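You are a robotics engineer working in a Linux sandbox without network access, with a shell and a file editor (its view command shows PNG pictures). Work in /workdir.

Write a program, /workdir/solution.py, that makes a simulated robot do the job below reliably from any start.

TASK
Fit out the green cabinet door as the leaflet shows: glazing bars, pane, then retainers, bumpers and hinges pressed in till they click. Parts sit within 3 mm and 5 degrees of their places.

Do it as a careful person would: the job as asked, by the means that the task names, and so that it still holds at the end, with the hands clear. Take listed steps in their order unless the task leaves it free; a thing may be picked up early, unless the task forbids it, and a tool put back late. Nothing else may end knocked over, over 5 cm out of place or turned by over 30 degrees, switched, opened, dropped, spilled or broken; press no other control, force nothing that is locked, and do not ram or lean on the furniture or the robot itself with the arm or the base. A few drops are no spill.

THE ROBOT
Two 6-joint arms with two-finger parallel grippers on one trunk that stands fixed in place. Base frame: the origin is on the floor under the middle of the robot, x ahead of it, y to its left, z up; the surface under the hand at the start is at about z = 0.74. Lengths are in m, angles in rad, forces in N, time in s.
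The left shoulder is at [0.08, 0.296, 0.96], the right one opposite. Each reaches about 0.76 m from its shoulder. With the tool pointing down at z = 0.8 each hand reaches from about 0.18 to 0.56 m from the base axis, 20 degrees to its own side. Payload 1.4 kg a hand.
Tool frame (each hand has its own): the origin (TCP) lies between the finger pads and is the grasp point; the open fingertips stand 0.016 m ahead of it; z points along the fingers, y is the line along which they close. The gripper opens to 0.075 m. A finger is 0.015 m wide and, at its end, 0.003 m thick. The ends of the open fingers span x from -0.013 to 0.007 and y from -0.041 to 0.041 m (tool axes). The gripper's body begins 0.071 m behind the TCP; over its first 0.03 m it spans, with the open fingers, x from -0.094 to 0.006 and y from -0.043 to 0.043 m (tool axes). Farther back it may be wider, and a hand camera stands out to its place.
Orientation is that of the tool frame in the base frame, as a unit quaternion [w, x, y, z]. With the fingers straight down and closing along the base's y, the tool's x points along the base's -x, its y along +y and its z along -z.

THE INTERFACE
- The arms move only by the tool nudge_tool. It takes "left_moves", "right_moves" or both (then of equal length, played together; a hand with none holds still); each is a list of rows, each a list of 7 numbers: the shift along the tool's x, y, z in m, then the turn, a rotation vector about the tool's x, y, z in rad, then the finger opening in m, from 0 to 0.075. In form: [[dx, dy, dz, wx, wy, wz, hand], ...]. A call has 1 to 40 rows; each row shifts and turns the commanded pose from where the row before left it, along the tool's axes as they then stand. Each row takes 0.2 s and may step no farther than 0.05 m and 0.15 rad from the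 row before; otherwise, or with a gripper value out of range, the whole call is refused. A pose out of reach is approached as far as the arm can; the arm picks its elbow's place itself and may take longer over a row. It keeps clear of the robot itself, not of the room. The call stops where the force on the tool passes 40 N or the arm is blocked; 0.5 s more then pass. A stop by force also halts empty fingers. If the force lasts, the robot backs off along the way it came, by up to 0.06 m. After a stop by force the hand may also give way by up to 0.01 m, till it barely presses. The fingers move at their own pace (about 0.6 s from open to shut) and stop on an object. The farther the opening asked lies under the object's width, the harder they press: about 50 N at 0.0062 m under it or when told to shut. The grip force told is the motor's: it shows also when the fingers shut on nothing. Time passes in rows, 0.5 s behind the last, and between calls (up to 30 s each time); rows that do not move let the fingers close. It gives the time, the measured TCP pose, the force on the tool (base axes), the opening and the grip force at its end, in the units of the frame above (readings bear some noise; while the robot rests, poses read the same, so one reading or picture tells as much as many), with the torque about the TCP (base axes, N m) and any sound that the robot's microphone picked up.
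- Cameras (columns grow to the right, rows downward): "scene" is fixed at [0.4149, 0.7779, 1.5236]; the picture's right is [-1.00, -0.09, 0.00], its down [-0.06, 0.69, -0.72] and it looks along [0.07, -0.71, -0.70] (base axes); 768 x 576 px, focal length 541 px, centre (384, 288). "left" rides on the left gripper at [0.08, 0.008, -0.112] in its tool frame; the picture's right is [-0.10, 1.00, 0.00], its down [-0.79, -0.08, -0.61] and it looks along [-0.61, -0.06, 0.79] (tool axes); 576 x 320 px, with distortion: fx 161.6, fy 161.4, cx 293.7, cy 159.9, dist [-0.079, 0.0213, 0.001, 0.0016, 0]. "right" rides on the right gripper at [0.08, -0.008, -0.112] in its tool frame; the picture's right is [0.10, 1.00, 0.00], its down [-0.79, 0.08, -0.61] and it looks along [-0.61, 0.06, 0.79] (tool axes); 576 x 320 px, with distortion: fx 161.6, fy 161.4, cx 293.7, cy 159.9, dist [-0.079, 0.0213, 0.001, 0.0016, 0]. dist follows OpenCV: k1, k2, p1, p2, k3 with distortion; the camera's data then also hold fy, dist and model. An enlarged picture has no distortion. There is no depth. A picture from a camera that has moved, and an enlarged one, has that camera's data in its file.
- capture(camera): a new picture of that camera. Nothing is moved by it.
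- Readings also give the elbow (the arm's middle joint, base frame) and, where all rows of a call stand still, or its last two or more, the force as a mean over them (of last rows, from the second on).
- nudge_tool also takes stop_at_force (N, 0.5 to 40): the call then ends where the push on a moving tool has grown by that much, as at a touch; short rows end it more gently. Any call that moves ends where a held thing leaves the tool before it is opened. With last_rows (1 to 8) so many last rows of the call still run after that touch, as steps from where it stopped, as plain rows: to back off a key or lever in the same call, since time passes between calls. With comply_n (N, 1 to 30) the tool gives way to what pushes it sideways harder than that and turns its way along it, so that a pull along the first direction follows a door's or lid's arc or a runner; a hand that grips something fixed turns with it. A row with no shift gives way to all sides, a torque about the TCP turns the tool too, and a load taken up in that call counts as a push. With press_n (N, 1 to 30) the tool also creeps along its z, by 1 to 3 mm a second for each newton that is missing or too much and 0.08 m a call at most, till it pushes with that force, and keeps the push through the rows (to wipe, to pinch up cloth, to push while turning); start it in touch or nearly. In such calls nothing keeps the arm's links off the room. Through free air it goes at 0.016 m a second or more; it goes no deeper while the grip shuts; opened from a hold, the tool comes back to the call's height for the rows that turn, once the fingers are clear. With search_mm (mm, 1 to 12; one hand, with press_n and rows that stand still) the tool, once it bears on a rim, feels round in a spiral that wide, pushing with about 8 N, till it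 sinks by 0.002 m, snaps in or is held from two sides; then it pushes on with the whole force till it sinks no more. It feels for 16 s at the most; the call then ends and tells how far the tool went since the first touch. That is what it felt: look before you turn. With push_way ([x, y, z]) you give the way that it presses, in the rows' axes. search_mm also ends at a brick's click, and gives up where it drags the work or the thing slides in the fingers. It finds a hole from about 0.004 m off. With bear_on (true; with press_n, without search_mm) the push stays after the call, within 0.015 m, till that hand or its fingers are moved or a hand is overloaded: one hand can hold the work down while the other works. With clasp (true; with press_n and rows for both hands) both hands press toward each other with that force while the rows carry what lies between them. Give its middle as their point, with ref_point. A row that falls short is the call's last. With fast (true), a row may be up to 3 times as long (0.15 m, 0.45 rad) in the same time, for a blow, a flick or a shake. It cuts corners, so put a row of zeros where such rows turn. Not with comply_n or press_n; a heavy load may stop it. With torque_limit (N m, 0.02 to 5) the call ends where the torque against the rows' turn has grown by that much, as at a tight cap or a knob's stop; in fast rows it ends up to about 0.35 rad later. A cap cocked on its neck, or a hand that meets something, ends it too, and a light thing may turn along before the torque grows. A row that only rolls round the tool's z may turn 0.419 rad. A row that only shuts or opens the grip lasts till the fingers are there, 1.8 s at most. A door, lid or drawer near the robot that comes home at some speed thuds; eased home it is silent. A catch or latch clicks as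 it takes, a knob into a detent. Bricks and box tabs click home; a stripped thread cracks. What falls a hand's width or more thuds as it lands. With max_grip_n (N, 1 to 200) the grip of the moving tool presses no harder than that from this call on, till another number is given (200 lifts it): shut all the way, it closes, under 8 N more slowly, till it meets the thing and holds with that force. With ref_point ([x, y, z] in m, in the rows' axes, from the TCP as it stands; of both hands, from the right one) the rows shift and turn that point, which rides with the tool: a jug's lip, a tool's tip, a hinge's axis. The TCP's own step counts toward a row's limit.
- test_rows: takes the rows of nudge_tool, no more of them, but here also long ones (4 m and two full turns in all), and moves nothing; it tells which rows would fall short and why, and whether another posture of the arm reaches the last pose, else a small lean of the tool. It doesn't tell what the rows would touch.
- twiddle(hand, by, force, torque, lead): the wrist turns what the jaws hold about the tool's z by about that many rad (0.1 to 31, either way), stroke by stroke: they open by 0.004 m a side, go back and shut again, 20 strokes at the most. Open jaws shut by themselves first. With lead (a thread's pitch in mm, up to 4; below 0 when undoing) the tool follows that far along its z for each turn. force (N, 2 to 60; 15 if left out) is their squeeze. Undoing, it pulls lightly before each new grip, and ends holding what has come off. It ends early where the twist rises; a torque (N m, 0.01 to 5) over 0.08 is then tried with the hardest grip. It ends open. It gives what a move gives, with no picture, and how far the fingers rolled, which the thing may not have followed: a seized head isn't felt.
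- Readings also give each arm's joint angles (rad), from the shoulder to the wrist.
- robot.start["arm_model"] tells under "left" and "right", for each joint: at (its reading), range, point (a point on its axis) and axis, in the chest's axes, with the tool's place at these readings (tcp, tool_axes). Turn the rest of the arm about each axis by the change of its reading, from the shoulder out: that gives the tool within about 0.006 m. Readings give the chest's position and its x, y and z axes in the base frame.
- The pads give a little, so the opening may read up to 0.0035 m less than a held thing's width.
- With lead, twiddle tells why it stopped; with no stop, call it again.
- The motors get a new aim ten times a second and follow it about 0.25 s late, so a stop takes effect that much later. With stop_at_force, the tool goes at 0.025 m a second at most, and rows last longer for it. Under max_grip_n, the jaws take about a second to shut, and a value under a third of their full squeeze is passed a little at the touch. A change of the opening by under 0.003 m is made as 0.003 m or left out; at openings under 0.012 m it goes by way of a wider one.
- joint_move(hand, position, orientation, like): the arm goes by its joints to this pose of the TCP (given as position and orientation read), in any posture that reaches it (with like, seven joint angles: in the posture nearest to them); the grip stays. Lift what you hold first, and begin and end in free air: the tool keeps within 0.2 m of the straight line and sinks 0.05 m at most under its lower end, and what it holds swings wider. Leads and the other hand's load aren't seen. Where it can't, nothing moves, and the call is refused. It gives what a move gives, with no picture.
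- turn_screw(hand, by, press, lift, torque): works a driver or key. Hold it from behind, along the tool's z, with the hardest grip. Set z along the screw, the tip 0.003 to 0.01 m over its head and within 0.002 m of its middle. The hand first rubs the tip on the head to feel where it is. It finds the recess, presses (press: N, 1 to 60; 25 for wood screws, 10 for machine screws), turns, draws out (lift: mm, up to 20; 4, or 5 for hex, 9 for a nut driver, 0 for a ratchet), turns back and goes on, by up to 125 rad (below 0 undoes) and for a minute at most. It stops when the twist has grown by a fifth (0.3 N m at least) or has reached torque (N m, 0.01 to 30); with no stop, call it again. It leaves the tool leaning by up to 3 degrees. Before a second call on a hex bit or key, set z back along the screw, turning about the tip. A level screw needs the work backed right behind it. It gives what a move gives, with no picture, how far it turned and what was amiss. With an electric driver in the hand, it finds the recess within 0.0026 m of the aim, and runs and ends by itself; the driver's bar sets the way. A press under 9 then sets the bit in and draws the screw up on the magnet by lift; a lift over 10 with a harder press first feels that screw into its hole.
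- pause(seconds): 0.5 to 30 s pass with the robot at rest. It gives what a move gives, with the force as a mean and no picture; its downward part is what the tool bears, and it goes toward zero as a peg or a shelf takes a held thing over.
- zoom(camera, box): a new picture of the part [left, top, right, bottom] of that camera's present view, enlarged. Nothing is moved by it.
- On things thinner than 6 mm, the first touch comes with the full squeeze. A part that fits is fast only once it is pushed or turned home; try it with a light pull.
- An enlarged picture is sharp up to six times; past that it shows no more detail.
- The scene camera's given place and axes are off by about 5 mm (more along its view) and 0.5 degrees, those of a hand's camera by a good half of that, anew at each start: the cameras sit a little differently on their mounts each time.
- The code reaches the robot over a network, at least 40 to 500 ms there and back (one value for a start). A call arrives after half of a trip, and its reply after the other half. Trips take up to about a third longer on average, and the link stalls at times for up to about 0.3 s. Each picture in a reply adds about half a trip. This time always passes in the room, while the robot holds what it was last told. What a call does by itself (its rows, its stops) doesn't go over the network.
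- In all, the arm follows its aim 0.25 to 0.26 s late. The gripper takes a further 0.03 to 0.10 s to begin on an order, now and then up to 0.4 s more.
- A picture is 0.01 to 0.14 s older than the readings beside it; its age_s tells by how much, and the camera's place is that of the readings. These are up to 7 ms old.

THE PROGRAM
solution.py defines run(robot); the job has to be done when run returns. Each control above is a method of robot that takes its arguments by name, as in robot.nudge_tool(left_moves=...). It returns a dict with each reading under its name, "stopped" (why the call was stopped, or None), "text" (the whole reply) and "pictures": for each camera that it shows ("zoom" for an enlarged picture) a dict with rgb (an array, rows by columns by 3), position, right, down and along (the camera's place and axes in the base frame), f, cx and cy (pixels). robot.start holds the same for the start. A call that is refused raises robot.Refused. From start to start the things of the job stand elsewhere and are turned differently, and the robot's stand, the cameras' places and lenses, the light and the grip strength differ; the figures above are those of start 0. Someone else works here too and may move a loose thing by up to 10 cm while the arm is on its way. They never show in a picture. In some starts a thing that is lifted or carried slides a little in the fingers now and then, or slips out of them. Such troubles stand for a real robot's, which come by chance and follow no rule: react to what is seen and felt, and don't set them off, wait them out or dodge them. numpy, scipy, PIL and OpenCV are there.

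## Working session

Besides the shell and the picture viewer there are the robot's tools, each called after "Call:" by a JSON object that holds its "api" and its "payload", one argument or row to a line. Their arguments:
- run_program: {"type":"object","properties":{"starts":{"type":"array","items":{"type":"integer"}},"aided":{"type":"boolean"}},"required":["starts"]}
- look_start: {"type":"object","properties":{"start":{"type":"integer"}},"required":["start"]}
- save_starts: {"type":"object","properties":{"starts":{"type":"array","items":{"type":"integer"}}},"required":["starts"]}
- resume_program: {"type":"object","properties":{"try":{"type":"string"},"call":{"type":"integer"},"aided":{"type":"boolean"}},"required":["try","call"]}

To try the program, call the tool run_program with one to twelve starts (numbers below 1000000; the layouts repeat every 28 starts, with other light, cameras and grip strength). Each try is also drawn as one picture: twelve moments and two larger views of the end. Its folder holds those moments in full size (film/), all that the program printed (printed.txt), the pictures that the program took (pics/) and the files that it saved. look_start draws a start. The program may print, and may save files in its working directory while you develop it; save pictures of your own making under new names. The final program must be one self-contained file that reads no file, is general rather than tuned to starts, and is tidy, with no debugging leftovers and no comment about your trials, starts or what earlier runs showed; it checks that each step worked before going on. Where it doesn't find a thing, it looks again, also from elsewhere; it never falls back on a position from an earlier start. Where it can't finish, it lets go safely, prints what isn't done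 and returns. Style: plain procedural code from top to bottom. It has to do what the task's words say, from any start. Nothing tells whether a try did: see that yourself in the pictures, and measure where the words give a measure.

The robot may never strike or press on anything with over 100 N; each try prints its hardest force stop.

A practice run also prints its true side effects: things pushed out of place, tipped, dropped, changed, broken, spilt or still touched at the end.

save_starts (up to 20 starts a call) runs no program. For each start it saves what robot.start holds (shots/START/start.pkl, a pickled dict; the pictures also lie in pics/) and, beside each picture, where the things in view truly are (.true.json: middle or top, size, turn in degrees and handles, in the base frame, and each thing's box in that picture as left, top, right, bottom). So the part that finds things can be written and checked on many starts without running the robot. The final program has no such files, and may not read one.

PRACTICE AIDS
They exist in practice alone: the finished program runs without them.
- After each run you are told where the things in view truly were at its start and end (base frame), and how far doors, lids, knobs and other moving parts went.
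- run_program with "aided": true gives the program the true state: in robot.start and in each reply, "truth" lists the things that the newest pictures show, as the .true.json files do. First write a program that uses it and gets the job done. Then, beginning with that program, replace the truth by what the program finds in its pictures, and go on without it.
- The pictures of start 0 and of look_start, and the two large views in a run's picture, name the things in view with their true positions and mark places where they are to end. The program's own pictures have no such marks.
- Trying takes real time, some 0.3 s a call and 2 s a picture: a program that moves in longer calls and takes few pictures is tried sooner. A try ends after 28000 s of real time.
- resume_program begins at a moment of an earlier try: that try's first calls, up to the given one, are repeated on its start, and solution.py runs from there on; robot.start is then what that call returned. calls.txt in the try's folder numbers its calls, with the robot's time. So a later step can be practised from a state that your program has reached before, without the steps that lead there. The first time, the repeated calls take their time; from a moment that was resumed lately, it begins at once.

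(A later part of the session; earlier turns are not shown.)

```bash
cd /workdir; ls; wc -l src/*; cat src/a_math.py src/b_shapes.py
```

```text
dev
pics
runs
shots
solution.py
src
start0
   91 src/a_math.py
   86 src/b_shapes.py
  301 src/c_arm.py
  222 src/d_see.py
  170 src/e_look.py
  266 src/f_pick.py
  236 src/g_fit.py
  168 src/h_run.py
 1540 total
import cv2
import numpy as np
from scipy.spatial import ConvexHull
from scipy.spatial.transform import Rotation

MM = 1e-3
UP = np.array([0.0, 0.0, 1.0])


# ---------------------------------------------------------------- poses

def unit(vector):
    return vector / (np.linalg.norm(vector) + 1e-12)


def rot(vector):
    return cv2.Rodrigues(np.array(vector, float))[0]


def rotvec(R):
    return Rotation.from_matrix(R).as_rotvec()


def pose(R, p):
    T = np.eye(4)
    T[:3, :3], T[:3, 3] = R, p
    return T


def flat(x, y, z, yaw=0.0):
    return pose(rot([0, 0, yaw]), [x, y, z])


def inv(T):
    return pose(T[:3, :3].T, -T[:3, :3].T @ T[:3, 3])


def apply(T, points):
    return np.asarray(points) @ T[:3, :3].T + T[:3, 3]


def raised(T, height):
    return flat(0, 0, height) @ T


def yaw_of(T):
    return np.arctan2(T[1, 0], T[0, 0])


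def moved(T, step):
    """T after a shift and a turn along its own axes."""
    return T @ pose(rot(step[3:]), step[:3])


def tipped(T, pivot, shift, turn):
    """T after a turn about one of its points and a shift."""
    return T @ pose(rot(turn), pivot + shift) @ flat(*-pivot)


def between(A, B):
    """The step, along A's axes, that takes A to B."""
    D = inv(A) @ B
    return np.r_[D[:3, 3], rotvec(D[:3, :3])]


def shifted(T, step):
    """T after a shift and a turn along the base's axes."""
    return pose(rot(step[3:]) @ T[:3, :3], T[:3, 3] + step[:3])


def gap(A, B):
    """The step, along the base's axes, that takes A to B."""
    return np.r_[B[:3, 3] - A[:3, 3], rotvec(B[:3, :3] @ A[:3, :3].T)]


def spread_about(point, spreads):
    """The covariance of a step whose turn is about a point other than the origin."""
    lever = np.eye(6)
    lever[:3, 3:] = np.cross(point, np.eye(3)).T
    return lever @ np.diag(np.square(spreads)) @ lever.T


def from_axes(axes, position):
    U, _, V = np.linalg.svd(np.array(axes, float).T)
    return pose(U @ V, position)


class Trouble(Exception):
    """A step did not work."""


# ---------------------------------------------------------------- shapes, in mm

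WOOD, GREEN, DARK, HOLE, WHITE, GREY, METAL, BLUE, GLASS, HAND, VAGUE = range(11)
# How each surface looks beside the table top: the coolness of its hue, its log brightness and their spreads.
LOOKS = np.array([[0, -0.1, 0.15, 0.35], [1.25, -0.6, 0.3, 0.45], [0.9, -1.4, 0.6, 0.45], [0.1, -0.6, 0.3, 0.6],
                  [0.75, 0.15, 0.2, 0.45], [1.0, -0.5, 0.2, 0.4], [0.85, 0.2, 0.2, 0.4], [2.4, -0.5, 0.5, 0.5],
                  [0.6, -0.1, 0.25, 0.4]])
SIDE_LOOK = {GREEN: DARK}


def box(x, y, z, look):
    low, high = np.sort(np.array([x, y, z], float) * MM).T
    corners = np.array([[a, b, c] for a in (low[0], high[0]) for b in (low[1], high[1]) for c in (low[2], high[2])])
    lines = [(corners[i], corners[i | k]) for i in range(8) for k in (1, 2, 4) if not i & k]
    planes = np.c_[np.r_[np.eye(3), -np.eye(3)], np.r_[-high, low]]
    return dict(planes=planes, lines=lines, corners=corners, look=look)


def cylinder(x, y, radius, z, look):
    solid = box((x - radius, x + radius), (y - radius, y + radius), z, look)
    return dict(solid, planes=solid['planes'][[2, 5]], lines=[], round=np.array([x, y, radius, *z]) * MM)


def hull(points, look):
    points = np.array(points, float) * MM
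    return dict(planes=np.unique(ConvexHull(points).equations.round(7), axis=0), lines=[], corners=points, look=look)


def gripper_shape(opening):
    shape = [box((-100, 10), (-52, 52), (-200, -62), HAND)]
    for s in (1, -1):
        cuts = [[(x, s * (opening / MM / 2 + y), z) for x in xs for y in ys] for z, xs, ys in
                ((17, (-4, 7.8), (-0.6, 3.5)), (-8, (-20, 8), (-0.6, 8.5)), (-66, (-92, 9), (-0.6, 35)))]
        shape += [hull(cuts[0] + cuts[1], HAND), hull(cuts[1] + cuts[2], HAND)]
    return shape


# The door's frame is the frame of all places: its origin lies on the table under the door's middle,
# x points to the hinge side and y along the door.
TOP, LEDGE, NOTCH = 22, 17, 5
SHORT_BARS = [-41, 41]
RETAINER_HOLES = [(0, -137), (87, 0), (0, 137), (-87, 0)]
BUMPER_HOLES = [(-105, -155), (-105, 155)]
CUPS = [(107.4, -110), (107.4, 110)]


def door_shape():
    shape = []
    for s in (1, -1):
        shape += [box((s * 80, s * 130), (-180, 180), (0.8, TOP), GREEN),
                  box((-130, 130), (s * 130, s * 180), (0.8, TOP), GREEN),
                  box((s * 72, s * 80), (-130, 130), (0.8, NOTCH), GREEN),
                  box((-80, 80), (s * 122, s * 130), (0.8, NOTCH), GREEN)]
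        shape += [box((s * 72, s * 80), y, (0.8, LEDGE), GREEN) for y in ((-130, -48.6), (-33.4, 33.4), (48.6, 130))]
        shape += [box(x, (s * 122, s * 130), (0.8, LEDGE), GREEN) for x in ((-80, -7.6), (7.6, 80))]
        shape += [box((s * 90, s * 145), (t * 140, t * 195), (0, 14), VAGUE) for t in (1, -1)]
    face = (TOP, TOP + 0.01)
    shape += [cylinder(x, y, 3.25, face, HOLE) for x, y in RETAINER_HOLES + BUMPER_HOLES]
    for x, y in CUPS:
        shape += [cylinder(x, y, 17.55, face, HOLE)]
        shape += [cylinder(x - 9.5, y + d, 4.05, face, HOLE) for d in (24.5, -24.5)]
    return shape


DOOR = door_shape()
BAR = (-6.85, 6.85)  # what shows of a bar's width between its bevels
LONG_BAR = [box((-128, 128), BAR, (0, 6), GREEN)] + [
    box(x, BAR, (1.5, 12), GREEN) for x in ((-129.5, -48.6), (-33.4, 33.4), (48.6, 129.5))]
SHORT_BAR = [box((-79.5, 79.5), BAR, (6, 12), GREEN)] + [
    box((s * 7.6, s * x), BAR, (z, 12), GREEN) for s in (1, -1) for x, z in ((78, 0), (79.5, 1.5))]
PANE = [box((-129, 129), (-79, 79), (0, 4), GLASS), box((-24, 24), (-30, 30), (4.3, 4.31), BLUE),
        box((-24, 24), (-1.5, 1.5), (4, 34), BLUE)]
RETAINER = [cylinder(0, 0, r, z, WHITE) for r, z in (
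    (2.1, (0, 10)), (3, (0.9, 10)), (12.4, (10, 12.7)), (7, (10, 23.6)), (6.2, (10, 24.8)))]
BUMPER = [cylinder(0, 0, r, z, GREY) for r, z in ((2.4, (0.6, 11)), (3, (2, 11)), (8, (10.8, 20)), (7.3, (10.8, 21.2)))]
HINGE = [cylinder(0, 0, 17.2, (0, 12), VAGUE), box((-18.9, 2.1), (-32.4, 32.4), (12, 13.5), METAL),
         cylinder(0, 0, 18.2, (12, 13.5), METAL), box((-5, 8), (-6, 6), (13, 26), VAGUE),
         box((-2, 12), (-8, 8), (24, 79.5), VAGUE)] + [cylinder(-9.5, y, 3.8, (1.6, 12), WHITE) for y in (24.5, -24.5)]
# A hinge that has toppled lies on the rim of its cup and the tip of its arm, which points along x.
TOPPLED = pose(rot([0, np.radians(94), 0]), [0, 0, 0.018])
TOPPLED_HINGE = [box((0, 12), (-15, 15), (0, 35), VAGUE), box((13, 14.5), (-32.4, 32.4), (15, 36), WOOD),
                 box((14, 79), (-8, 8), (2, 16), VAGUE), box((30, 79), (-7.8, 7.8), (16, 16.3), METAL)] + [
    box((2.5, 13), (y - 3.5, y + 3.5), (23.5, 30.5), WHITE) for y in (24.5, -24.5)]
BLOCK_TOP = [cylinder(0, 0, 22, (0, 9.9), WOOD)]
```

```bash
cd /workdir; cat src/c_arm.py
```

```text
# ---------------------------------------------------------------- the arms

JOINTS = [0, 1, 3, 4, 5, 6]
DEAD_BAND = np.array([4.5, 14.5, 9.5, 10.5, 9.5, 8.5]) * 1e-3  # rad that an aim leads its joint before friction gives
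BACKLASH = np.array([3.3, 0, 0, 0, 1.3, 1.3]) * 1e-3  # rad, each way
STIFFNESS = np.array([80.0, 80, 80, 10, 10, 10])  # N m a rad
OPEN = 0.075
TABLE = 0.74
BENT = 0.66  # rad of elbow to plan for: a straight arm trips the force stop
FINGERTIP = np.array([6, 0, 15.5]) * MM  # the fingers' lowest corner when the tool leans
# What the readings get wrong: the base's pose, joint offsets, joint scales, sag and the tool's place.
ERROR_SPREAD = np.r_[0.05, 0.05, 0.008, 0.003, 0.003, 0.15, np.full(6, 0.05), np.full(6, 0.008),
                     0.01, 0.015, 0.01, 0.005, np.full(3, 0.002)]


def make_hand(robot, name):
    model = robot.start['arm_model'][name]
    chest = np.array(robot.start['chest position'])
    axes = np.array(model['axis'])[JOINTS]
    home = from_axes(model['tool_axes'], model['tcp'] + chest)
    at = np.array(model['at'])[JOINTS]
    lens = robot.start['pictures'][name]
    hand = dict(robot=robot, name=name, side=1 if name == 'left' else -1, at=at, home=home, lens=lens,
                limits=np.array(model['range'])[JOINTS], points=np.array(model['point'])[JOINTS] + chest,
                axes=axes / np.linalg.norm(axes, axis=1)[:, None],
                mount=inv(home) @ from_axes([lens['right'], lens['down'], lens['along']], lens['position']),
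                aim=at, aim_pose=home, q=at, slack=np.zeros(6), grip=OPEN, clicked=False, gain=np.ones(3),
                base=flat(0, 0, -TABLE), errors=np.zeros(len(ERROR_SPREAD)), sightings=[], fix=np.zeros(6),
                held=None, adrift=False, mishaps=0, wary=False)
    take_reading(hand, robot.start)
    return hand


def chain(hand, q):
    """The tool's pose in the base frame, and a point on each joint's axis with that axis."""
    T, points, axes = np.eye(4), [], []
    for point, axis, angle in zip(hand['points'], hand['axes'], q - hand['at']):
        points.append(apply(T, point))
        axes.append(T[:3, :3] @ axis)
        R = rot(axis * angle)
        T = T @ pose(R, point - R @ point)
    return T @ hand['home'], np.array(points), np.array(axes)


def jacobian(hand, q, point=(0, 0, 0), frame=np.eye(4)):
    T, points, axes = chain(hand, q)
    return np.vstack([frame[:3, :3] @ np.cross(axes, apply(T, point) - points).T, frame[:3, :3] @ axes.T])


def true_angles(hand, q, errors):
    T, points, axes = chain(hand, q)
    lever = np.cross(apply(T, [-0.044, 0, -0.12]) - points, -UP)
    load = (lever * axes).sum(1)[1:5] / [0.3, 0.3, 0.12, 0.12]
    return q + errors[6:12] + errors[12:18] * (q - hand['at']) + np.r_[0, errors[18:22] * load, 0]


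def modelled(hand, q, errors):
    """Where the tool is in the door's frame when its links stand at the read angles q."""
    base = moved(hand['base'], errors[:6])
    return base @ chain(hand, true_angles(hand, q, errors))[0] @ flat(*errors[22:])


def tool_at(hand, q):
    return shifted(modelled(hand, q, hand['errors']), hand['fix'])


def links(hand):
    return hand['q'] + hand['slack']


def tool(hand):
    return tool_at(hand, links(hand))


def camera(hand):
    return tool(hand) @ hand['mount']


def true_jacobian(hand, q, point=(0, 0, 0)):
    return jacobian(hand, true_angles(hand, q, hand['errors']), point, moved(hand['base'], hand['errors'][:6]))


def calibrate(hand):
    """Fit the arm's errors to all poses in which its camera has seen the door."""
    weight = 1 / np.array([0.001, 0.001, 0.001, 0.004, 0.004, 0.004])

    def misses(errors):
        seen = [gap(modelled(hand, q, errors), T) * weight for q, T in hand['sightings']]
        return np.concatenate(seen + [errors / ERROR_SPREAD])

    for _ in range(2):
        errors = hand['errors']
        miss = misses(errors)
        J = np.array([misses(errors + step) - miss for step in np.eye(len(errors)) * 1e-5]).T / 1e-5
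        hand['errors'] = errors - np.linalg.lstsq(J, miss, rcond=None)[0]


def solve(hand, goal, q=None, elbow=0.47):
    """The read angles that put the tool at the goal, or None if the arm cannot get there."""
    q = (hand['q'] if q is None else q).copy()
    low, high = hand['limits'][:, 0] + 0.04, hand['limits'][:, 1] - 0.01
    low[2] = elbow
    for _ in range(40):
        miss = gap(tool_at(hand, q), goal)
        if np.abs(miss).max() < 2e-5:
            return q
        J = true_jacobian(hand, q)
        step = np.linalg.solve(J.T @ J + 1e-5 * np.eye(6), J.T @ miss)
        q = np.clip(q + step * min(1, 0.4 / np.abs(step).max()), low, high)
    return None


def leaning(point, yaw, tilt):
    """The tool with its fingertips at a point, facing along yaw and leaning back from upright by tilt."""
    R = rot([0, 0, yaw]) @ rot([0, -tilt, 0]) @ np.diag([-1.0, 1, -1])
    return pose(R, point - R @ FINGERTIP)


def from_base(hand, x, y, z, yaw, tilt):
    """A tool pose given in the robot's base frame, with y and yaw (degrees) to the hand's own side."""
    base = moved(hand['base'], hand['errors'][:6])
    return base @ leaning(np.array([x, hand['side'] * y, z]), hand['side'] * np.radians(yaw), np.radians(tilt))


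def foot_of(hand):
    return apply(moved(hand['base'], hand['errors'][:6]), hand['points'][0])[:2]


def outward(hand, point):
    """The yaw of the line from the arm's foot to a point."""
    x, y = point[:2] - foot_of(hand)
    return np.arctan2(y, x)


def listen(hand, reply):
    hand['clicked'] |= 'snap' in reply['text'] or 'click' in reply['text']


def take_reading(hand, reply):
    """Merge the read angles and the finer read position into one set of joint angles."""
    name = hand['name']
    q = np.array(reply[name + '_joint angles'])[JOINTS]
    read = pose(Rotation.from_quat(np.roll(reply[name + '_orientation'], -1)).as_matrix(), reply[name + '_position'])
    weight = np.array([6, 6, 6, 0.8, 0.8, 0.8])
    J = jacobian(hand, q) * weight[:, None]
    q = q + np.linalg.solve(J.T @ J + np.eye(6), J.T @ (gap(chain(hand, q)[0], read) * weight))
    hand['slack'] = np.clip(hand['slack'] - (q - hand['q']), -BACKLASH, BACKLASH)
    listen(hand, reply)
    hand.update(q=q, width=reply[name + '_grip_width'])
    note_reply(hand, reply)  #D


def play(hand, aims, fast=False):
    """Send the motors through these joint aims. False if the robot stopped or fell short on the way."""
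    rows = []
    for aim in aims:
        start = hand['aim_pose']
        way = gap(start, chain(hand, aim)[0])
        count = int(max(np.linalg.norm(way[:3]) / 0.045, np.linalg.norm(way[3:]) / 0.14) / (3 if fast else 1)) + 1
        for k in range(1, count + 1):
            following = shifted(start, way * k / count)
            rows.append([*between(hand['aim_pose'], following).tolist(), float(hand['grip'])])
            hand['aim_pose'] = following
        hand['aim'] = aim
    for first in range(0, len(rows), 40):
        reply = hand['robot'].nudge_tool(**{hand['name'] + '_moves': rows[first:first + 40]}, fast=fast)
        take_reading(hand, reply)
        if reply['stopped'] or 'out of reach' in reply['text']:
            hand.update(aim=hand['q'], aim_pose=chain(hand, hand['q'])[0], adrift=True)
            if 'left the tool' in reply['text']:
                hand['held'] = None
                raise Trouble('a part slipped out of the %s hand' % hand['name'])
            return False
    return True


def reach(hand, goal, q=None):
    q = solve(hand, goal, q)
    if q is None:
        raise Trouble('a pose is out of reach')
    return q


def has_room(hand, goals):
    """Whether the arm keeps clear of the robot's own body through these poses."""
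    path = [solve(hand, goal, hand['at']) for goal in goals]
    if any(q is None for q in path):
        return False
    poses = [hand['aim_pose']] + [chain(hand, q)[0] for q in path]
    rows = [[*between(A, B).tolist(), float(hand['grip'])] for A, B in zip(poses, poses[1:])]
    DBG['calls'] += 1  #D
    return 'body' not in hand['robot'].test_rows(**{hand['name'] + '_moves': rows})['text']


def follow(hand, path, load=0.0):
    """Run through joint angles, leading each joint by its friction and by the load it is to bear."""
    aims, lead, previous = [], hand['aim'] - hand['q'], links(hand)
    for q in path:
        moving = np.abs(q - previous) > 0.0003
        resting = np.clip(lead, -0.6 * DEAD_BAND, 0.6 * DEAD_BAND)
        lead = np.where(moving, np.sign(q - previous) * (DEAD_BAND + BACKLASH), resting)
        aims.append(q + lead - np.where(moving, 0, hand['slack']) + load)
        previous = q
    if not play(hand, aims):
        raise Trouble('the %s arm was stopped' % hand['name'])


def load_for(hand, point, force, torque=(0, 0, 0)):
    """How far the aims must lead the soft joints for a point of the tool to push with this force."""
    return true_jacobian(hand, hand['q'], point).T @ np.r_[force, torque] / STIFFNESS


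def eased(count):
    return (1 - np.cos(np.pi * np.arange(1, count + 1) / count)) / 2


def reset_aim(hand, q):
    """Stops and changes of grip can shift the motors' aim, so give it anew, at angles where the arm stands freely."""
    T = chain(hand, q)[0]
    reply = hand['robot'].joint_move(hand=hand['name'], position=T[:3, 3].tolist(), like=np.insert(q, 2, 0).tolist(),
                                     orientation=np.roll(Rotation.from_matrix(T[:3, :3]).as_quat(), 1).tolist())
    take_reading(hand, reply)
    aim = hand['q'] if reply['stopped'] else q
    hand.update(aim=aim, aim_pose=chain(hand, aim)[0], adrift=bool(reply['stopped']))


def travel(hand, goal):
    """Go to a far pose by the joints."""
    if hand['adrift']:
        reset_aim(hand, hand['q'])
    hand['fix'] = np.zeros(6)
    start, end = links(hand), reach(hand, goal)
    count = int(max(np.abs(end - start).max() / 0.075, np.linalg.norm(gap(tool(hand), goal)[:3]) / 0.025)) + 2
    follow(hand, [start + (end - start) * k for k in eased(count)])
    log('  travel lead', (hand['aim'] - hand['q']) * 1e3) if (np.abs(hand['aim'] - hand['q']) > 2.5 * DEAD_BAND).any() else None  #D


def glide(hand, goal, step=0.012):
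    """Go to a near pose in a straight line."""
    start, path = tool(hand), [links(hand)]
    way = gap(start, goal)
    for k in eased(int(max(np.linalg.norm(way[:3]) / step, np.linalg.norm(way[3:]) / 0.06)) + 2):
        path.append(reach(hand, shifted(start, way * k), path[-1]))
    follow(hand, path[1:])
    return path[-1]


def hover(hand, goal):
    """Glide down through free air, and take what the joints then lack as an error in the motors' aim."""
    if tool(hand)[2, 3] < goal[2, 3] + 0.01:
        glide(hand, raised(goal, 0.02))
    lack = glide(hand, goal) - links(hand)
    drift = np.sign(lack) * np.clip(np.abs(lack) - 0.004, 0, 0.03)
    log('  hover', lack * 1e3) if np.abs(lack).max() > 0.01 else None  #D
    if drift.any():
        hand.update(aim=hand['aim'] - drift, aim_pose=chain(hand, hand['aim'] - drift)[0], adrift=True)


def drawn_in(hand, goal):
    """The goal, brought toward the robot as far as the arm's reach demands."""
    back = -flat(0, 0, 0, outward(hand, goal[:3, 3]))[:3, 0]
    for distance in (0, 0.01, 0.025, 0.05, 0.08):
        nearer = flat(*distance * back) @ goal
        if solve(hand, nearer, elbow=BENT) is not None:
            return nearer
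    raise Trouble('a pose is out of reach')


def rise(hand, height):
    glide(hand, drawn_in(hand, raised(tool(hand), height)), height / 4)


def fine_angles(hand, goal, point):
    """Angles that put a point of the tool where the goal has it, leaving the two coarsest joints as they stand."""
    q, coarse, fine = reach(hand, goal), [0, 2], [1, 3, 4, 5]
    J = true_jacobian(hand, q, point) * np.array([1, 1, 1, 0.03, 0.03, 0.1])[:, None]
    change = np.zeros(6)
    change[coarse] = (links(hand) - q)[coarse]
    change[fine] = np.linalg.lstsq(J[:, fine], -J @ change, rcond=None)[0]
    return q + change


def come_down(hand, goal, point, above, below):
    """Line the tool up over the goal and lower it steadily. Friction allows no small steps, so all have a run-up."""
    if np.linalg.norm(gap(tool(hand), raised(goal, above))[:2]) > 0.003:
        glide(hand, raised(goal, above))
    for _ in range(3):
        q = fine_angles(hand, goal, point)
        off = np.abs(q - links(hand)) > np.array([np.inf] * 4 + [0.002, 0.003])
        if off.any():
            back = np.where(off, q - DEAD_BAND - 0.02, hand['q'])
            play(hand, [back, back, np.where(off, q + DEAD_BAND + BACKLASH, hand['q'])])
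    high, low = (np.r_[fine_angles(hand, raised(goal, height), point)[:4], links(hand)[4:]]
                 for height in (above + 0.004, -below))
    count = int((above + below) / 0.002) + 3
    follow(hand, [high] + [high + (low - high) * k / count for k in range(count + 1)])


def set_grip(hand, opening):
    hand.update(grip=opening, adrift=True)
    play(hand, [hand['q']] * 3)
```

```bash
cd /workdir; cat src/d_see.py src/e_look.py
```

```text
# ---------------------------------------------------------------- matching shapes to pictures

WOOD_RGB = np.array([175.0, 130.0, 78.0])


def project(picture, points):
    return points[..., :2] / np.maximum(points[..., 2:], 1e-3) * picture['f'] + picture['centre']


def rays(picture, pixels):
    return np.c_[(pixels - picture['centre']) / picture['f'], np.ones(len(pixels))]


def appearance(rgb):
    level = np.log(rgb + 6)
    return np.stack([1 - (level[..., 0] - level[..., 2]) / 0.77, level[..., 1] - np.log(136)], -1)


def entry(solid, eye, directions):
    """How far along each ray it enters the convex solid."""
    planes = solid['planes']
    rate = planes[:, :3] @ directions.T
    rate[rate == 0] = 1e-12
    t = -(planes[:, :3] @ eye + planes[:, 3])[:, None] / rate
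    near, far = np.where(rate < 0, t, 0).max(0), np.where(rate > 0, t, np.inf).min(0)
    if 'round' in solid:
        off = eye[:2] - solid['round'][:2]
        a, b = directions[:, 0] ** 2 + directions[:, 1] ** 2 + 1e-12, directions[:, :2] @ off
        root = np.sqrt(np.maximum(b * b - a * (off @ off - solid['round'][2] ** 2), 0))
        near, far = np.maximum(near, (-b - root) / a), np.minimum(far, (-b + root) / a)
    return np.where((near < far) & (near > 0), near, np.inf)


def cast(bodies, directions):
    """Depth and look of what each ray meets. A body is a shape and its pose before the camera."""
    depth, look = np.full(len(directions), np.inf), np.full(len(directions), WOOD)
    for shape, T in bodies:
        eye, local = inv(T)[:3, 3], directions @ T[:3, :3]
        for solid in shape:
            t = entry(solid, eye, local)
            hit = np.flatnonzero(t < depth)
            on_top = eye[2] + t[hit] * local[hit, 2] > solid['corners'][-1, 2] - 2e-5
            if solid['look'] == GREEN:
                # A painted side that is seen at a glancing angle mirrors what lies behind it.
                face = (solid['planes'] @ np.c_[eye + t[hit, None] * local[hit], np.ones(len(hit))].T).argmax(0)
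                shows = on_top | (np.abs(local[hit, face % 3]) > 0.1 * np.linalg.norm(local[hit], axis=1))
                hit, on_top = hit[shows], on_top[shows]
            look[hit] = np.where(on_top, solid['look'], SIDE_LOOK.get(solid['look'], solid['look']))
            depth[hit] = t[hit]
    return depth, look


def outline(shape, eye):
    """Points along all edges of a shape, and the edges' directions there."""
    points, tangents = [], []
    for solid in shape:
        lines = list(solid['lines'])
        if 'round' in solid:
            x, y, r, low, high = solid['round']
            a = np.linspace(0, 2 * np.pi, int(2 * np.pi * r / (0.5 * MM)), endpoint=False)
            for z in (low, high):
                points.append(np.c_[x + r * np.cos(a), y + r * np.sin(a), np.full(len(a), z)])
                tangents.append(np.c_[-np.sin(a), np.cos(a), 0 * a])
            toward = np.arctan2(eye[1] - y, eye[0] - x)
            aside = np.arccos(min(1, r / np.hypot(eye[0] - x, eye[1] - y)))
            for b in (toward - aside, toward + aside):
                lines.append([np.array([x + r * np.cos(b), y + r * np.sin(b), z]) for z in (low, high)])
        for p, q in lines:
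            count = int(np.linalg.norm(q - p) / (0.7 * MM)) + 1
            points.append(p + np.outer((np.arange(count) + 0.5) / count, q - p))
            tangents.append(np.tile((q - p) / np.linalg.norm(q - p), (count, 1)))
    return np.vstack(points), np.vstack(tangents)


def visible_edges(picture, shape, T, others):
    """The edge points that show in the picture: point, pixel, normal and the looks on both sides."""
    points, tangents = outline(shape, inv(T)[:3, 3])
    seen = apply(T, points)
    pixels = project(picture, seen)
    size = np.array(picture['rgb'].shape[1::-1])
    keep = (seen[:, 2] > 0.02) & (pixels > 6).all(1) & (pixels < size - 7).all(1)
    points, seen, pixels = points[keep], seen[keep], pixels[keep]
    along = project(picture, seen + 1e-5 * tangents[keep] @ T[:3, :3].T) - pixels
    along /= np.linalg.norm(along, axis=1)[:, None] + 1e-12
    bodies = [(shape, T)] + others
    cells = np.c_[pixels // 4, seen[:, 2] // 0.003, np.arctan2(along[:, 1], along[:, 0]) % np.pi // 0.5]
    keep = np.unique(cells @ [1, 1e3, 1e6, 1e9], return_index=True)[1]
    keep = keep[cast(bodies, rays(picture, pixels[keep]))[0] > seen[keep, 2] - 0.7 * MM]
    points, pixels, normals = points[keep], pixels[keep], along[keep, ::-1] * [1, -1]
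    beside = np.vstack([pixels + k * normals for k in (-2.5, -0.15, 0.15, 2.5)])
    look = cast(bodies, rays(picture, beside))[1].reshape(4, -1)
    keep = (look[0] == look[1]) & (look[2] == look[3]) & (look[1] != look[2]) & (look < HAND).all(0)
    return points[keep], pixels[keep], normals[keep], look[1, keep], look[2, keep]


def find_edges(picture, pixels, normals, inner, outer, reach):
    """How far along its normal each edge really lies, and whether it was found at all."""
    s = np.arange(-reach - 3, reach + 3.01, 0.5)
    profile = 0
    for k in (-1.2, 0, 1.2):
        at = ((pixels + k * normals[:, ::-1] * [1, -1])[:, None] + s[:, None] * normals[:, None]).astype(np.float32)
        strip = cv2.remap(picture['rgb'], at[..., 0], at[..., 1], cv2.INTER_CUBIC, borderMode=cv2.BORDER_REPLICATE)
        profile = profile + strip / 3
    profile = np.maximum(profile, 0)
    looks = appearance(profile)
    before, after = looks[:, :-10], looks[:, 10:]
    inner, outer = LOOKS[inner][:, None], LOOKS[outer][:, None]
    wanted = (outer - inner)[..., :2]
    telling = wanted / (outer ** 2 + inner ** 2)[..., 2:]
    step = ((after - before) * telling).sum(2) / (wanted * telling).sum(2)
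    unlike = (((after - outer[..., :2]) / outer[..., 2:]) ** 2
              + ((before - inner[..., :2]) / inner[..., 2:]) ** 2).sum(2) / 6
    change = profile[:, 8:] - profile[:, :-8]
    slope = ((profile[:, 6:-2] + profile[:, 5:-3] - profile[:, 3:-5] - profile[:, 2:-6]) * change).sum(2)
    slope /= np.linalg.norm(change, axis=2) + 1
    middle = slope[:, 1:-1]
    peak = (middle >= slope[:, :-2]) & (middle > slope[:, 2:]) & (middle > 6) & (step > 0.25)
    score = peak * np.minimum(step, 1) * np.sqrt(np.abs(middle)) / (1 + unlike) / (1 + 0.5 * (s[5:-5] / reach) ** 2)
    i, j = np.arange(len(pixels)), score.argmax(1) + 1
    a, b, c = slope[i, j - 1], slope[i, j], slope[i, j + 1]
    return s[j + 4] + 0.25 * (c - a) / np.maximum(2 * b - a - c, 1e-6), score.max(1) > 0


def match(pictures, shape, guess, spread, others, reaches, riders=(), start=None):
    """Fit a shape's pose before the camera to its edges in pictures taken from one place.

    spread is the guess's uncertainty along the shape's axes, others are bodies that stay put and riders
    bodies that move with it. Gives the pose, the share of edges that agree (of all, and of those that
    run in the worst direction), their count and a score.
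    """
    T = guess if start is None else start
    prior = np.diag(1 / np.square(spread)) if np.ndim(spread) == 1 else np.linalg.inv(spread)
    for reach in reaches:
        found, expected = [np.zeros((0, 7))], np.zeros((2, 2))
        for picture in pictures:
            around = list(others) + [(rider, T @ place) for rider, place in riders]
            points, pixels, normals, inner, outer = visible_edges(picture, shape, T, around)
            if len(points):
                offset, ok = find_edges(picture, pixels, normals, inner, outer, reach)
                edges = pixels + offset[:, None] * normals
                picture['dbg'][id(shape)] = (pixels, edges, ok)  #D
                slack = np.maximum(1, picture['f'] * 0.22 * MM / apply(T, points)[:, 2:])
                found.append(np.c_[points, rays(picture, edges)[:, :2], normals * picture['f'] / slack][ok])
                expected += normals.T @ normals
        points, edges, normals = np.split(np.vstack(found), [3, 5], axis=1)
        if len(points) < 6:
            return dict(pose=T, share=0.0, weakest=0.0, count=0, score=0.0)
        for scale in np.geomspace(reach, max(reach / 6, 0.6), 8):
            seen = apply(T, points)
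            miss = ((edges - seen[:, :2] / seen[:, 2:]) * normals).sum(1)
            pull = np.c_[normals, -(normals * seen[:, :2]).sum(1) / seen[:, 2]] / seen[:, 2:] @ T[:3, :3]
            J = np.c_[pull, np.cross(points, pull)]
            weight = 1 / (1 + (miss / scale) ** 2) ** 2 / max(scale, 1.5) ** 2
            info = J.T @ (J * weight[:, None]) + prior
            T = moved(T, np.linalg.solve(info, J.T @ (weight * miss) + prior @ between(T, guess)))
    agreeing, away = normals[np.abs(miss) < 1.5], between(T, guess)
    agreeing /= np.linalg.norm(agreeing, axis=1)[:, None]
    count, share = len(agreeing), len(agreeing) / np.trace(expected)
    weakest = np.linalg.eigvals(np.linalg.solve(expected + np.eye(2), agreeing.T @ agreeing)).real.min()
    score = count * np.sqrt(share) * np.exp(-0.07 * np.sqrt(away @ prior @ away))
    return dict(pose=T, share=share, weakest=weakest, count=count, score=score)


def best_of(fits):
    return max(fits, key=lambda fit: fit['score'])


def search(pictures, shape, fit, guess, spread, others, reaches, steps, riders=()):
    """Try to better a fit by matching anew from poses that lie some steps off it."""
    for step in steps:
        for sign in (1, -1):
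            start = moved(fit['pose'], sign * np.array(step))
            fit = best_of([fit, match(pictures, shape, guess, spread, others, reaches, riders, start)])
    return fit


def surface_map(picture, kind):
    """1 where a pixel has the colour of that kind of surface."""
    rgb = cv2.GaussianBlur(picture['rgb'], (0, 0), 0.7)
    cool, bright = np.moveaxis(appearance(rgb), -1, 0)
    green = np.log((rgb[..., 1] + 6) / (rgb[..., 0] + 6))
    masks = {GREEN: (cool > 0.6) & (cool < 2) & (bright < -0.4) & (green > 0.1),
             BLUE: (cool > 1.9) & (rgb[..., 2] > 1.2 * rgb[..., 1]),
             WHITE: (cool > 0.55) & (cool < 1.3) & (bright > 0.05),
             GREY: (cool > 0.7) & (cool < 1.6) & (bright > -0.9) & (bright < 0.2) & (green < 0.14),
             METAL: (cool > 0.5) & (cool < 1.4) & (bright > -0.5)}
    return masks[kind].astype(np.float32)


def candidates(picture, camera, shape, kind, level, yaws, hidden, cell, count):
    """Likely poses of a shape that stands on the table, from a top view of its colour at one level."""
    half = int(0.5 / cell)
    ground = (np.mgrid[-half:half + 1, -half:half + 1].T * cell).reshape(-1, 2)
    ahead = camera[:2, 2] / np.linalg.norm(camera[:2, 2])
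    ground = ground + camera[:2, 3] + 0.2 * ahead
    pixels = project(picture, apply(inv(camera), np.c_[ground, np.full(len(ground), level)]))
    pixels = pixels.reshape(2 * half + 1, -1, 2).astype(np.float32)
    evidence = 2 * surface_map(picture, kind) - 1
    height, width = evidence.shape
    coarse = np.mgrid[1:width:4, 1:height:4].T
    covered = np.isfinite(cast(hidden, rays(picture, coarse.reshape(-1, 2)))[0]).reshape(coarse.shape[:2])
    evidence[cv2.resize(covered.astype(np.uint8), (width, height), interpolation=cv2.INTER_NEAREST) > 0] = 0
    top_view = cv2.remap(evidence, pixels[..., 0], pixels[..., 1], cv2.INTER_LINEAR)
    solids = [s for s in shape if s['look'] == kind and s['corners'][-1, 2] > 0.005 * (kind != BLUE)]
    radius = int(max(np.linalg.norm(s['corners'][:, :2], axis=1).max() for s in solids) / cell) + 7
    grid = (np.mgrid[-radius:radius + 1, -radius:radius + 1].T * cell).reshape(-1, 2)
    best, best_yaw = np.full(top_view.shape, -1.0), np.zeros(top_view.shape)
    for yaw in yaws:
        local = np.c_[grid @ rot([0, 0, yaw])[:2, :2], np.full(len(grid), -1e3)]
        inside = np.isfinite(cast([(solids, flat(0, 0, -1e3))], local)[0]).reshape(2 * radius + 1, -1)
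        distance = cv2.distanceTransform((~inside).astype(np.uint8), cv2.DIST_L2, 3)
        rim = (distance > 2) & (distance < 6)
        score = cv2.filter2D(top_view, -1, (inside / inside.sum() - rim / rim.sum()).astype(np.float32) / 2)
        best_yaw[score > best], best = yaw, np.maximum(best, score)
    found = []
    while len(found) < count and best.max() > 0.3:
        row, column = np.unravel_index(best.argmax(), best.shape)
        found.append((flat(*ground[row * (2 * half + 1) + column], 0, best_yaw[row, column]), best.max()))
        cv2.circle(best, (int(column), int(row)), 12, -1, -1)
    return found


# ---------------------------------------------------------------- looking

def snap(hand, window):
    """An enlarged picture of a window of the hand's camera, balanced on the table's colour."""
    reply = hand['robot'].zoom(camera=hand['name'], box=[float(k) for k in window])
    listen(hand, reply)
    shot = reply['pictures']['zoom']
    sample = shot['rgb'][::4, ::4].reshape(-1, 3) + 1.0
    wood = sample[(sample[:, 0] > 1.5 * sample[:, 2]) & (sample[:, 0] > sample[:, 1]) & (sample[:, 0] > 70)]
    if len(wood) > 0.15 * len(sample):
        hand['gain'] = WOOD_RGB / np.median(wood, axis=0)
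    picture = dict(rgb=(shot['rgb'] * hand['gain']).astype(np.float32), f=shot['f'],
                   centre=np.array([shot['cx'], shot['cy']]) - 0.5)
    note_picture(hand, picture, shot)  #D
    return picture


def whole_view(hand):
    height, width = hand['lens']['rgb'].shape[:2]
    return snap(hand, [0, 0, width, height])


def close_up(hand, points, margin):
    """A picture of just these points of the door's frame, with a margin in pixels."""
    lens = hand['lens']
    size = np.array(lens['rgb'].shape[1::-1])
    seen = apply(inv(camera(hand)), np.atleast_2d(points))
    seen[:, 2] = np.maximum(seen[:, 2], np.maximum(0.02, np.linalg.norm(seen[:, :2], axis=1) / 2.2))
    K = np.array([[lens['f'], 0, lens['cx']], [0, lens['fy'], lens['cy']], [0, 0, 1]])
    pixels = cv2.projectPoints(seen, np.zeros(3), np.zeros(3), K, np.array(lens['dist'], float))[0][:, 0]
    low, high = np.clip(pixels.min(0) - margin, 0, size), np.clip(pixels.max(0) + margin, 0, size)
    half = size / 2 * np.clip(((high - low) / size).max(), 1 / 6, 1)
    middle = np.clip((low + high) / 2, half, size - half)
    return snap(hand, np.clip(np.r_[middle - half, middle + half], 0, np.r_[size, size]))


def own_bodies(hand):
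    """The gripper and what it holds, as its camera sees them."""
    T = inv(hand['mount'])
    held = hand['held']
    return [(gripper_shape(hand['width']), T)] + ([(held['kind']['shape'], T @ held['pose'])] if held else [])


def sight_door(hand, fitted, pictures, spread=(0.003, 0.012), reaches=(9, 5, 3, 2), learn=False):
    """Correct the hand's idea of its pose by the door in these pictures."""
    view, others = camera(hand), own_bodies(hand)
    covariance = spread_about(view[:3, 3], np.repeat(spread, 3))
    fit = best_of(match(pictures, DOOR, inv(view), covariance, others, reaches[k:], fitted) for k in (0, 1))
    if fit['share'] < 0.8 and spread[0] > 0.01:
        steps = np.eye(6)[:2] * 1.5 * spread[0]
        fit = search(pictures, DOOR, fit, inv(view), covariance, others, reaches[1:], steps, fitted)
    seen = inv(fit['pose']) @ inv(hand['mount'])
    log('  door', round(fit['share'], 2), fit['count'], gap(tool(hand), seen) * 1e3)  #D
    if fit['share'] < (0.68 if learn else 0.45) or fit['count'] < 80:
        return False
    if learn:
        hand['sightings'].append((links(hand), seen))
        calibrate(hand)
    hand['fix'] = gap(modelled(hand, links(hand), hand['errors']), seen)
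    return True


def fingertip_pixels(pictures):
    """The two fingertips, which stay dark in all pictures while the room behind them changes."""
    first = pictures[0]
    brightest = 0
    for picture in pictures:
        shift = np.c_[np.eye(2), first['centre'] - picture['centre']]
        brightest = np.maximum(brightest, cv2.warpAffine(picture['rgb'][..., 0], shift, first['rgb'].shape[1::-1],
                                                         borderMode=cv2.BORDER_REPLICATE))
    brightest = cv2.GaussianBlur(brightest, (0, 0), 0.8)
    dark = brightest < (np.percentile(brightest, 4) + np.median(brightest)) / 2
    labels = cv2.connectedComponents(cv2.morphologyEx(dark.astype(np.uint8), cv2.MORPH_OPEN, np.ones((3, 3))))[1]
    touching = np.bincount(labels[-3], minlength=3)
    tips = []
    for label in np.argsort(-touching[1:])[:2] + 1:
        rows, columns = np.nonzero(labels == label)
        if touching[label] < 20 or np.ptp(columns[rows < rows.min() + 12]) > 22:
            return None
        tips.append([columns[rows < rows.min() + 4].mean(), rows.min() - 0.5])
    return np.array(sorted(tips))


def place_camera(hand, pictures):
    """Find the camera's true place on the gripper from where it sees the open fingertips."""
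    tips = fingertip_pixels(pictures)
    if tips is None:
        return False
    directions = rays(pictures[0], tips) @ hand['mount'][:3, :3].T
    across = [np.eye(3) - np.outer(d, d) / (d @ d) for d in directions]
    ends = [FINGERTIP + [0, s * (hand['width'] / 2 + 1.3 * MM), 0] for s in (-1, 1)]
    place = np.linalg.solve(sum(across), sum(A @ end for A, end in zip(across, ends)))
    log('mount', tips.ravel(), (place - hand['mount'][:3, 3]) @ hand['mount'][:3, :3] * 1e3, [round(float(np.linalg.norm(A @ (end - place))) * 1e3, 2) for A, end in zip(across, ends)])  #D
    if np.linalg.norm(place - hand['mount'][:3, 3]) > 0.04 or np.linalg.norm(across[0] @ (ends[0] - place)) > 0.001:
        return False
    change = flat(*(hand['mount'][:3, 3] - place))
    hand['mount'] = pose(hand['mount'][:3, :3], place)
    hand['sightings'] = [(q, T @ change) for q, T in hand['sightings']]
    return True


def fit_door(hand, picture):
    """The best fit of the door anywhere in a picture, or None."""
    eye, others, spread, fits = camera(hand), own_bodies(hand), [0.04] * 3 + [0.12] * 3, []
    steps = np.diag([0.025, 0.025, 0.02, 0, 0, 0.15])[[1, 0, 5, 2, 1, 0]]
    for place, _ in candidates(picture, eye, DOOR, GREEN, TOP * MM, np.radians(range(0, 180, 12)), others, 0.005, 2):
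        guess = inv(eye) @ place
        fits.append(match([picture], DOOR, guess, spread, others, (20, 12, 8, 5, 3, 2)))
    if not fits:
        return None
    fit = best_of(fits)
    fit = search([picture], DOOR, fit, fit['pose'], spread, others, (12, 8, 5, 3, 2), steps)
    fits = [match([picture], DOOR, fit['pose'] @ flat(0, 0, 0, turn), spread, others, (5, 3, 2)) for turn in (0, np.pi)]
    log('door fits', [(round(f['share'], 2), f['count']) for f in fits])  #D
    return best_of(fits)


def find_door(hand):
    """Look for the door from above and make its frame the hand's frame."""
    for view in ((0.40, 0.06, 1.0, -30, 12), (0.36, 0.10, 0.96, -20, 20),
                 (0.42, 0.2, 1.0, -50, 20), (0.40, 0.3, 1.0, 0, 15)):
        travel(hand, from_base(hand, *view))
        fit = fit_door(hand, whole_view(hand))
        if fit and fit['share'] > 0.72 and fit['count'] > 200:
            door = camera(hand) @ fit['pose']
            hand['base'] = inv(flat(door[0, 3], door[1, 3], 0, yaw_of(door))) @ hand['base']
            hand['sightings'].append((links(hand), inv(fit['pose']) @ inv(hand['mount'])))
            calibrate(hand)
            return
    raise Trouble('the door was not found')


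def get_bearings(hand):
    """Find the door, then learn the arm's errors and its camera's place from several views of it."""
    def fingertips():
        x, y = hand['lens']['cx'], hand['lens']['cy']
        return snap(hand, [x - 90, y - 62, x + 90, y + 38])

    hand['grip'], fingers = OPEN, []
    for view in ((0.32, 0.42, 0.98, 10, 0), (0.34, 0.33, 0.94, 0, 0), (0.30, 0.22, 0.92, 0, 0)):
        travel(hand, from_base(hand, *view))
        fingers.append(fingertips())
    find_door(hand)
    views = ((0.40, 0.08, 0.88, -25, 12), (0.47, 0.06, 0.88, -75, 30), (0.43, 0.03, 0.86, 0, 33),
             (0.50, 0.02, 0.88, -35, 47), (0.40, 0.14, 0.92, -50, 35))
    placed = False
    for k, view in enumerate(views + views):
        if k >= len(views) and placed and len(hand['sightings']) >= 4:
            break
        travel(hand, from_base(hand, *view))
        pictures = [whole_view(hand)]
        if sight_door(hand, [], pictures, (0.015, 0.05), (16, 10, 6, 3)):
            pictures.append(close_up(hand, [[x, y, 0.02] for x in (-0.02, 0.13) for y in (-0.12, 0.12)], 0))
            sight_door(hand, [], pictures, reaches=(4, 3, 2), learn=True)
        if not placed:
            fingers.append(fingertips())
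            placed = place_camera(hand, fingers)
    if not placed or len(hand['sightings']) < 4:
        raise Trouble('the %s hand could not get its bearings' % hand['name'])
    calibrate(hand)
    log('errors', hand['errors'] * 1e3, 'door in base', inv(moved(hand['base'], hand['errors'][:6]))[:3, 3] * 1e3)  #D
    for q, T in hand['sightings']: log('  res', gap(modelled(hand, q, hand['errors']), T) * 1e3)  #D


def park(hand):
    goal = from_base(hand, 0.32, 0.42, 0.98, 25, 10)
    if np.linalg.norm(gap(tool(hand), goal)[:3]) > 0.03:
        travel(hand, goal)
```

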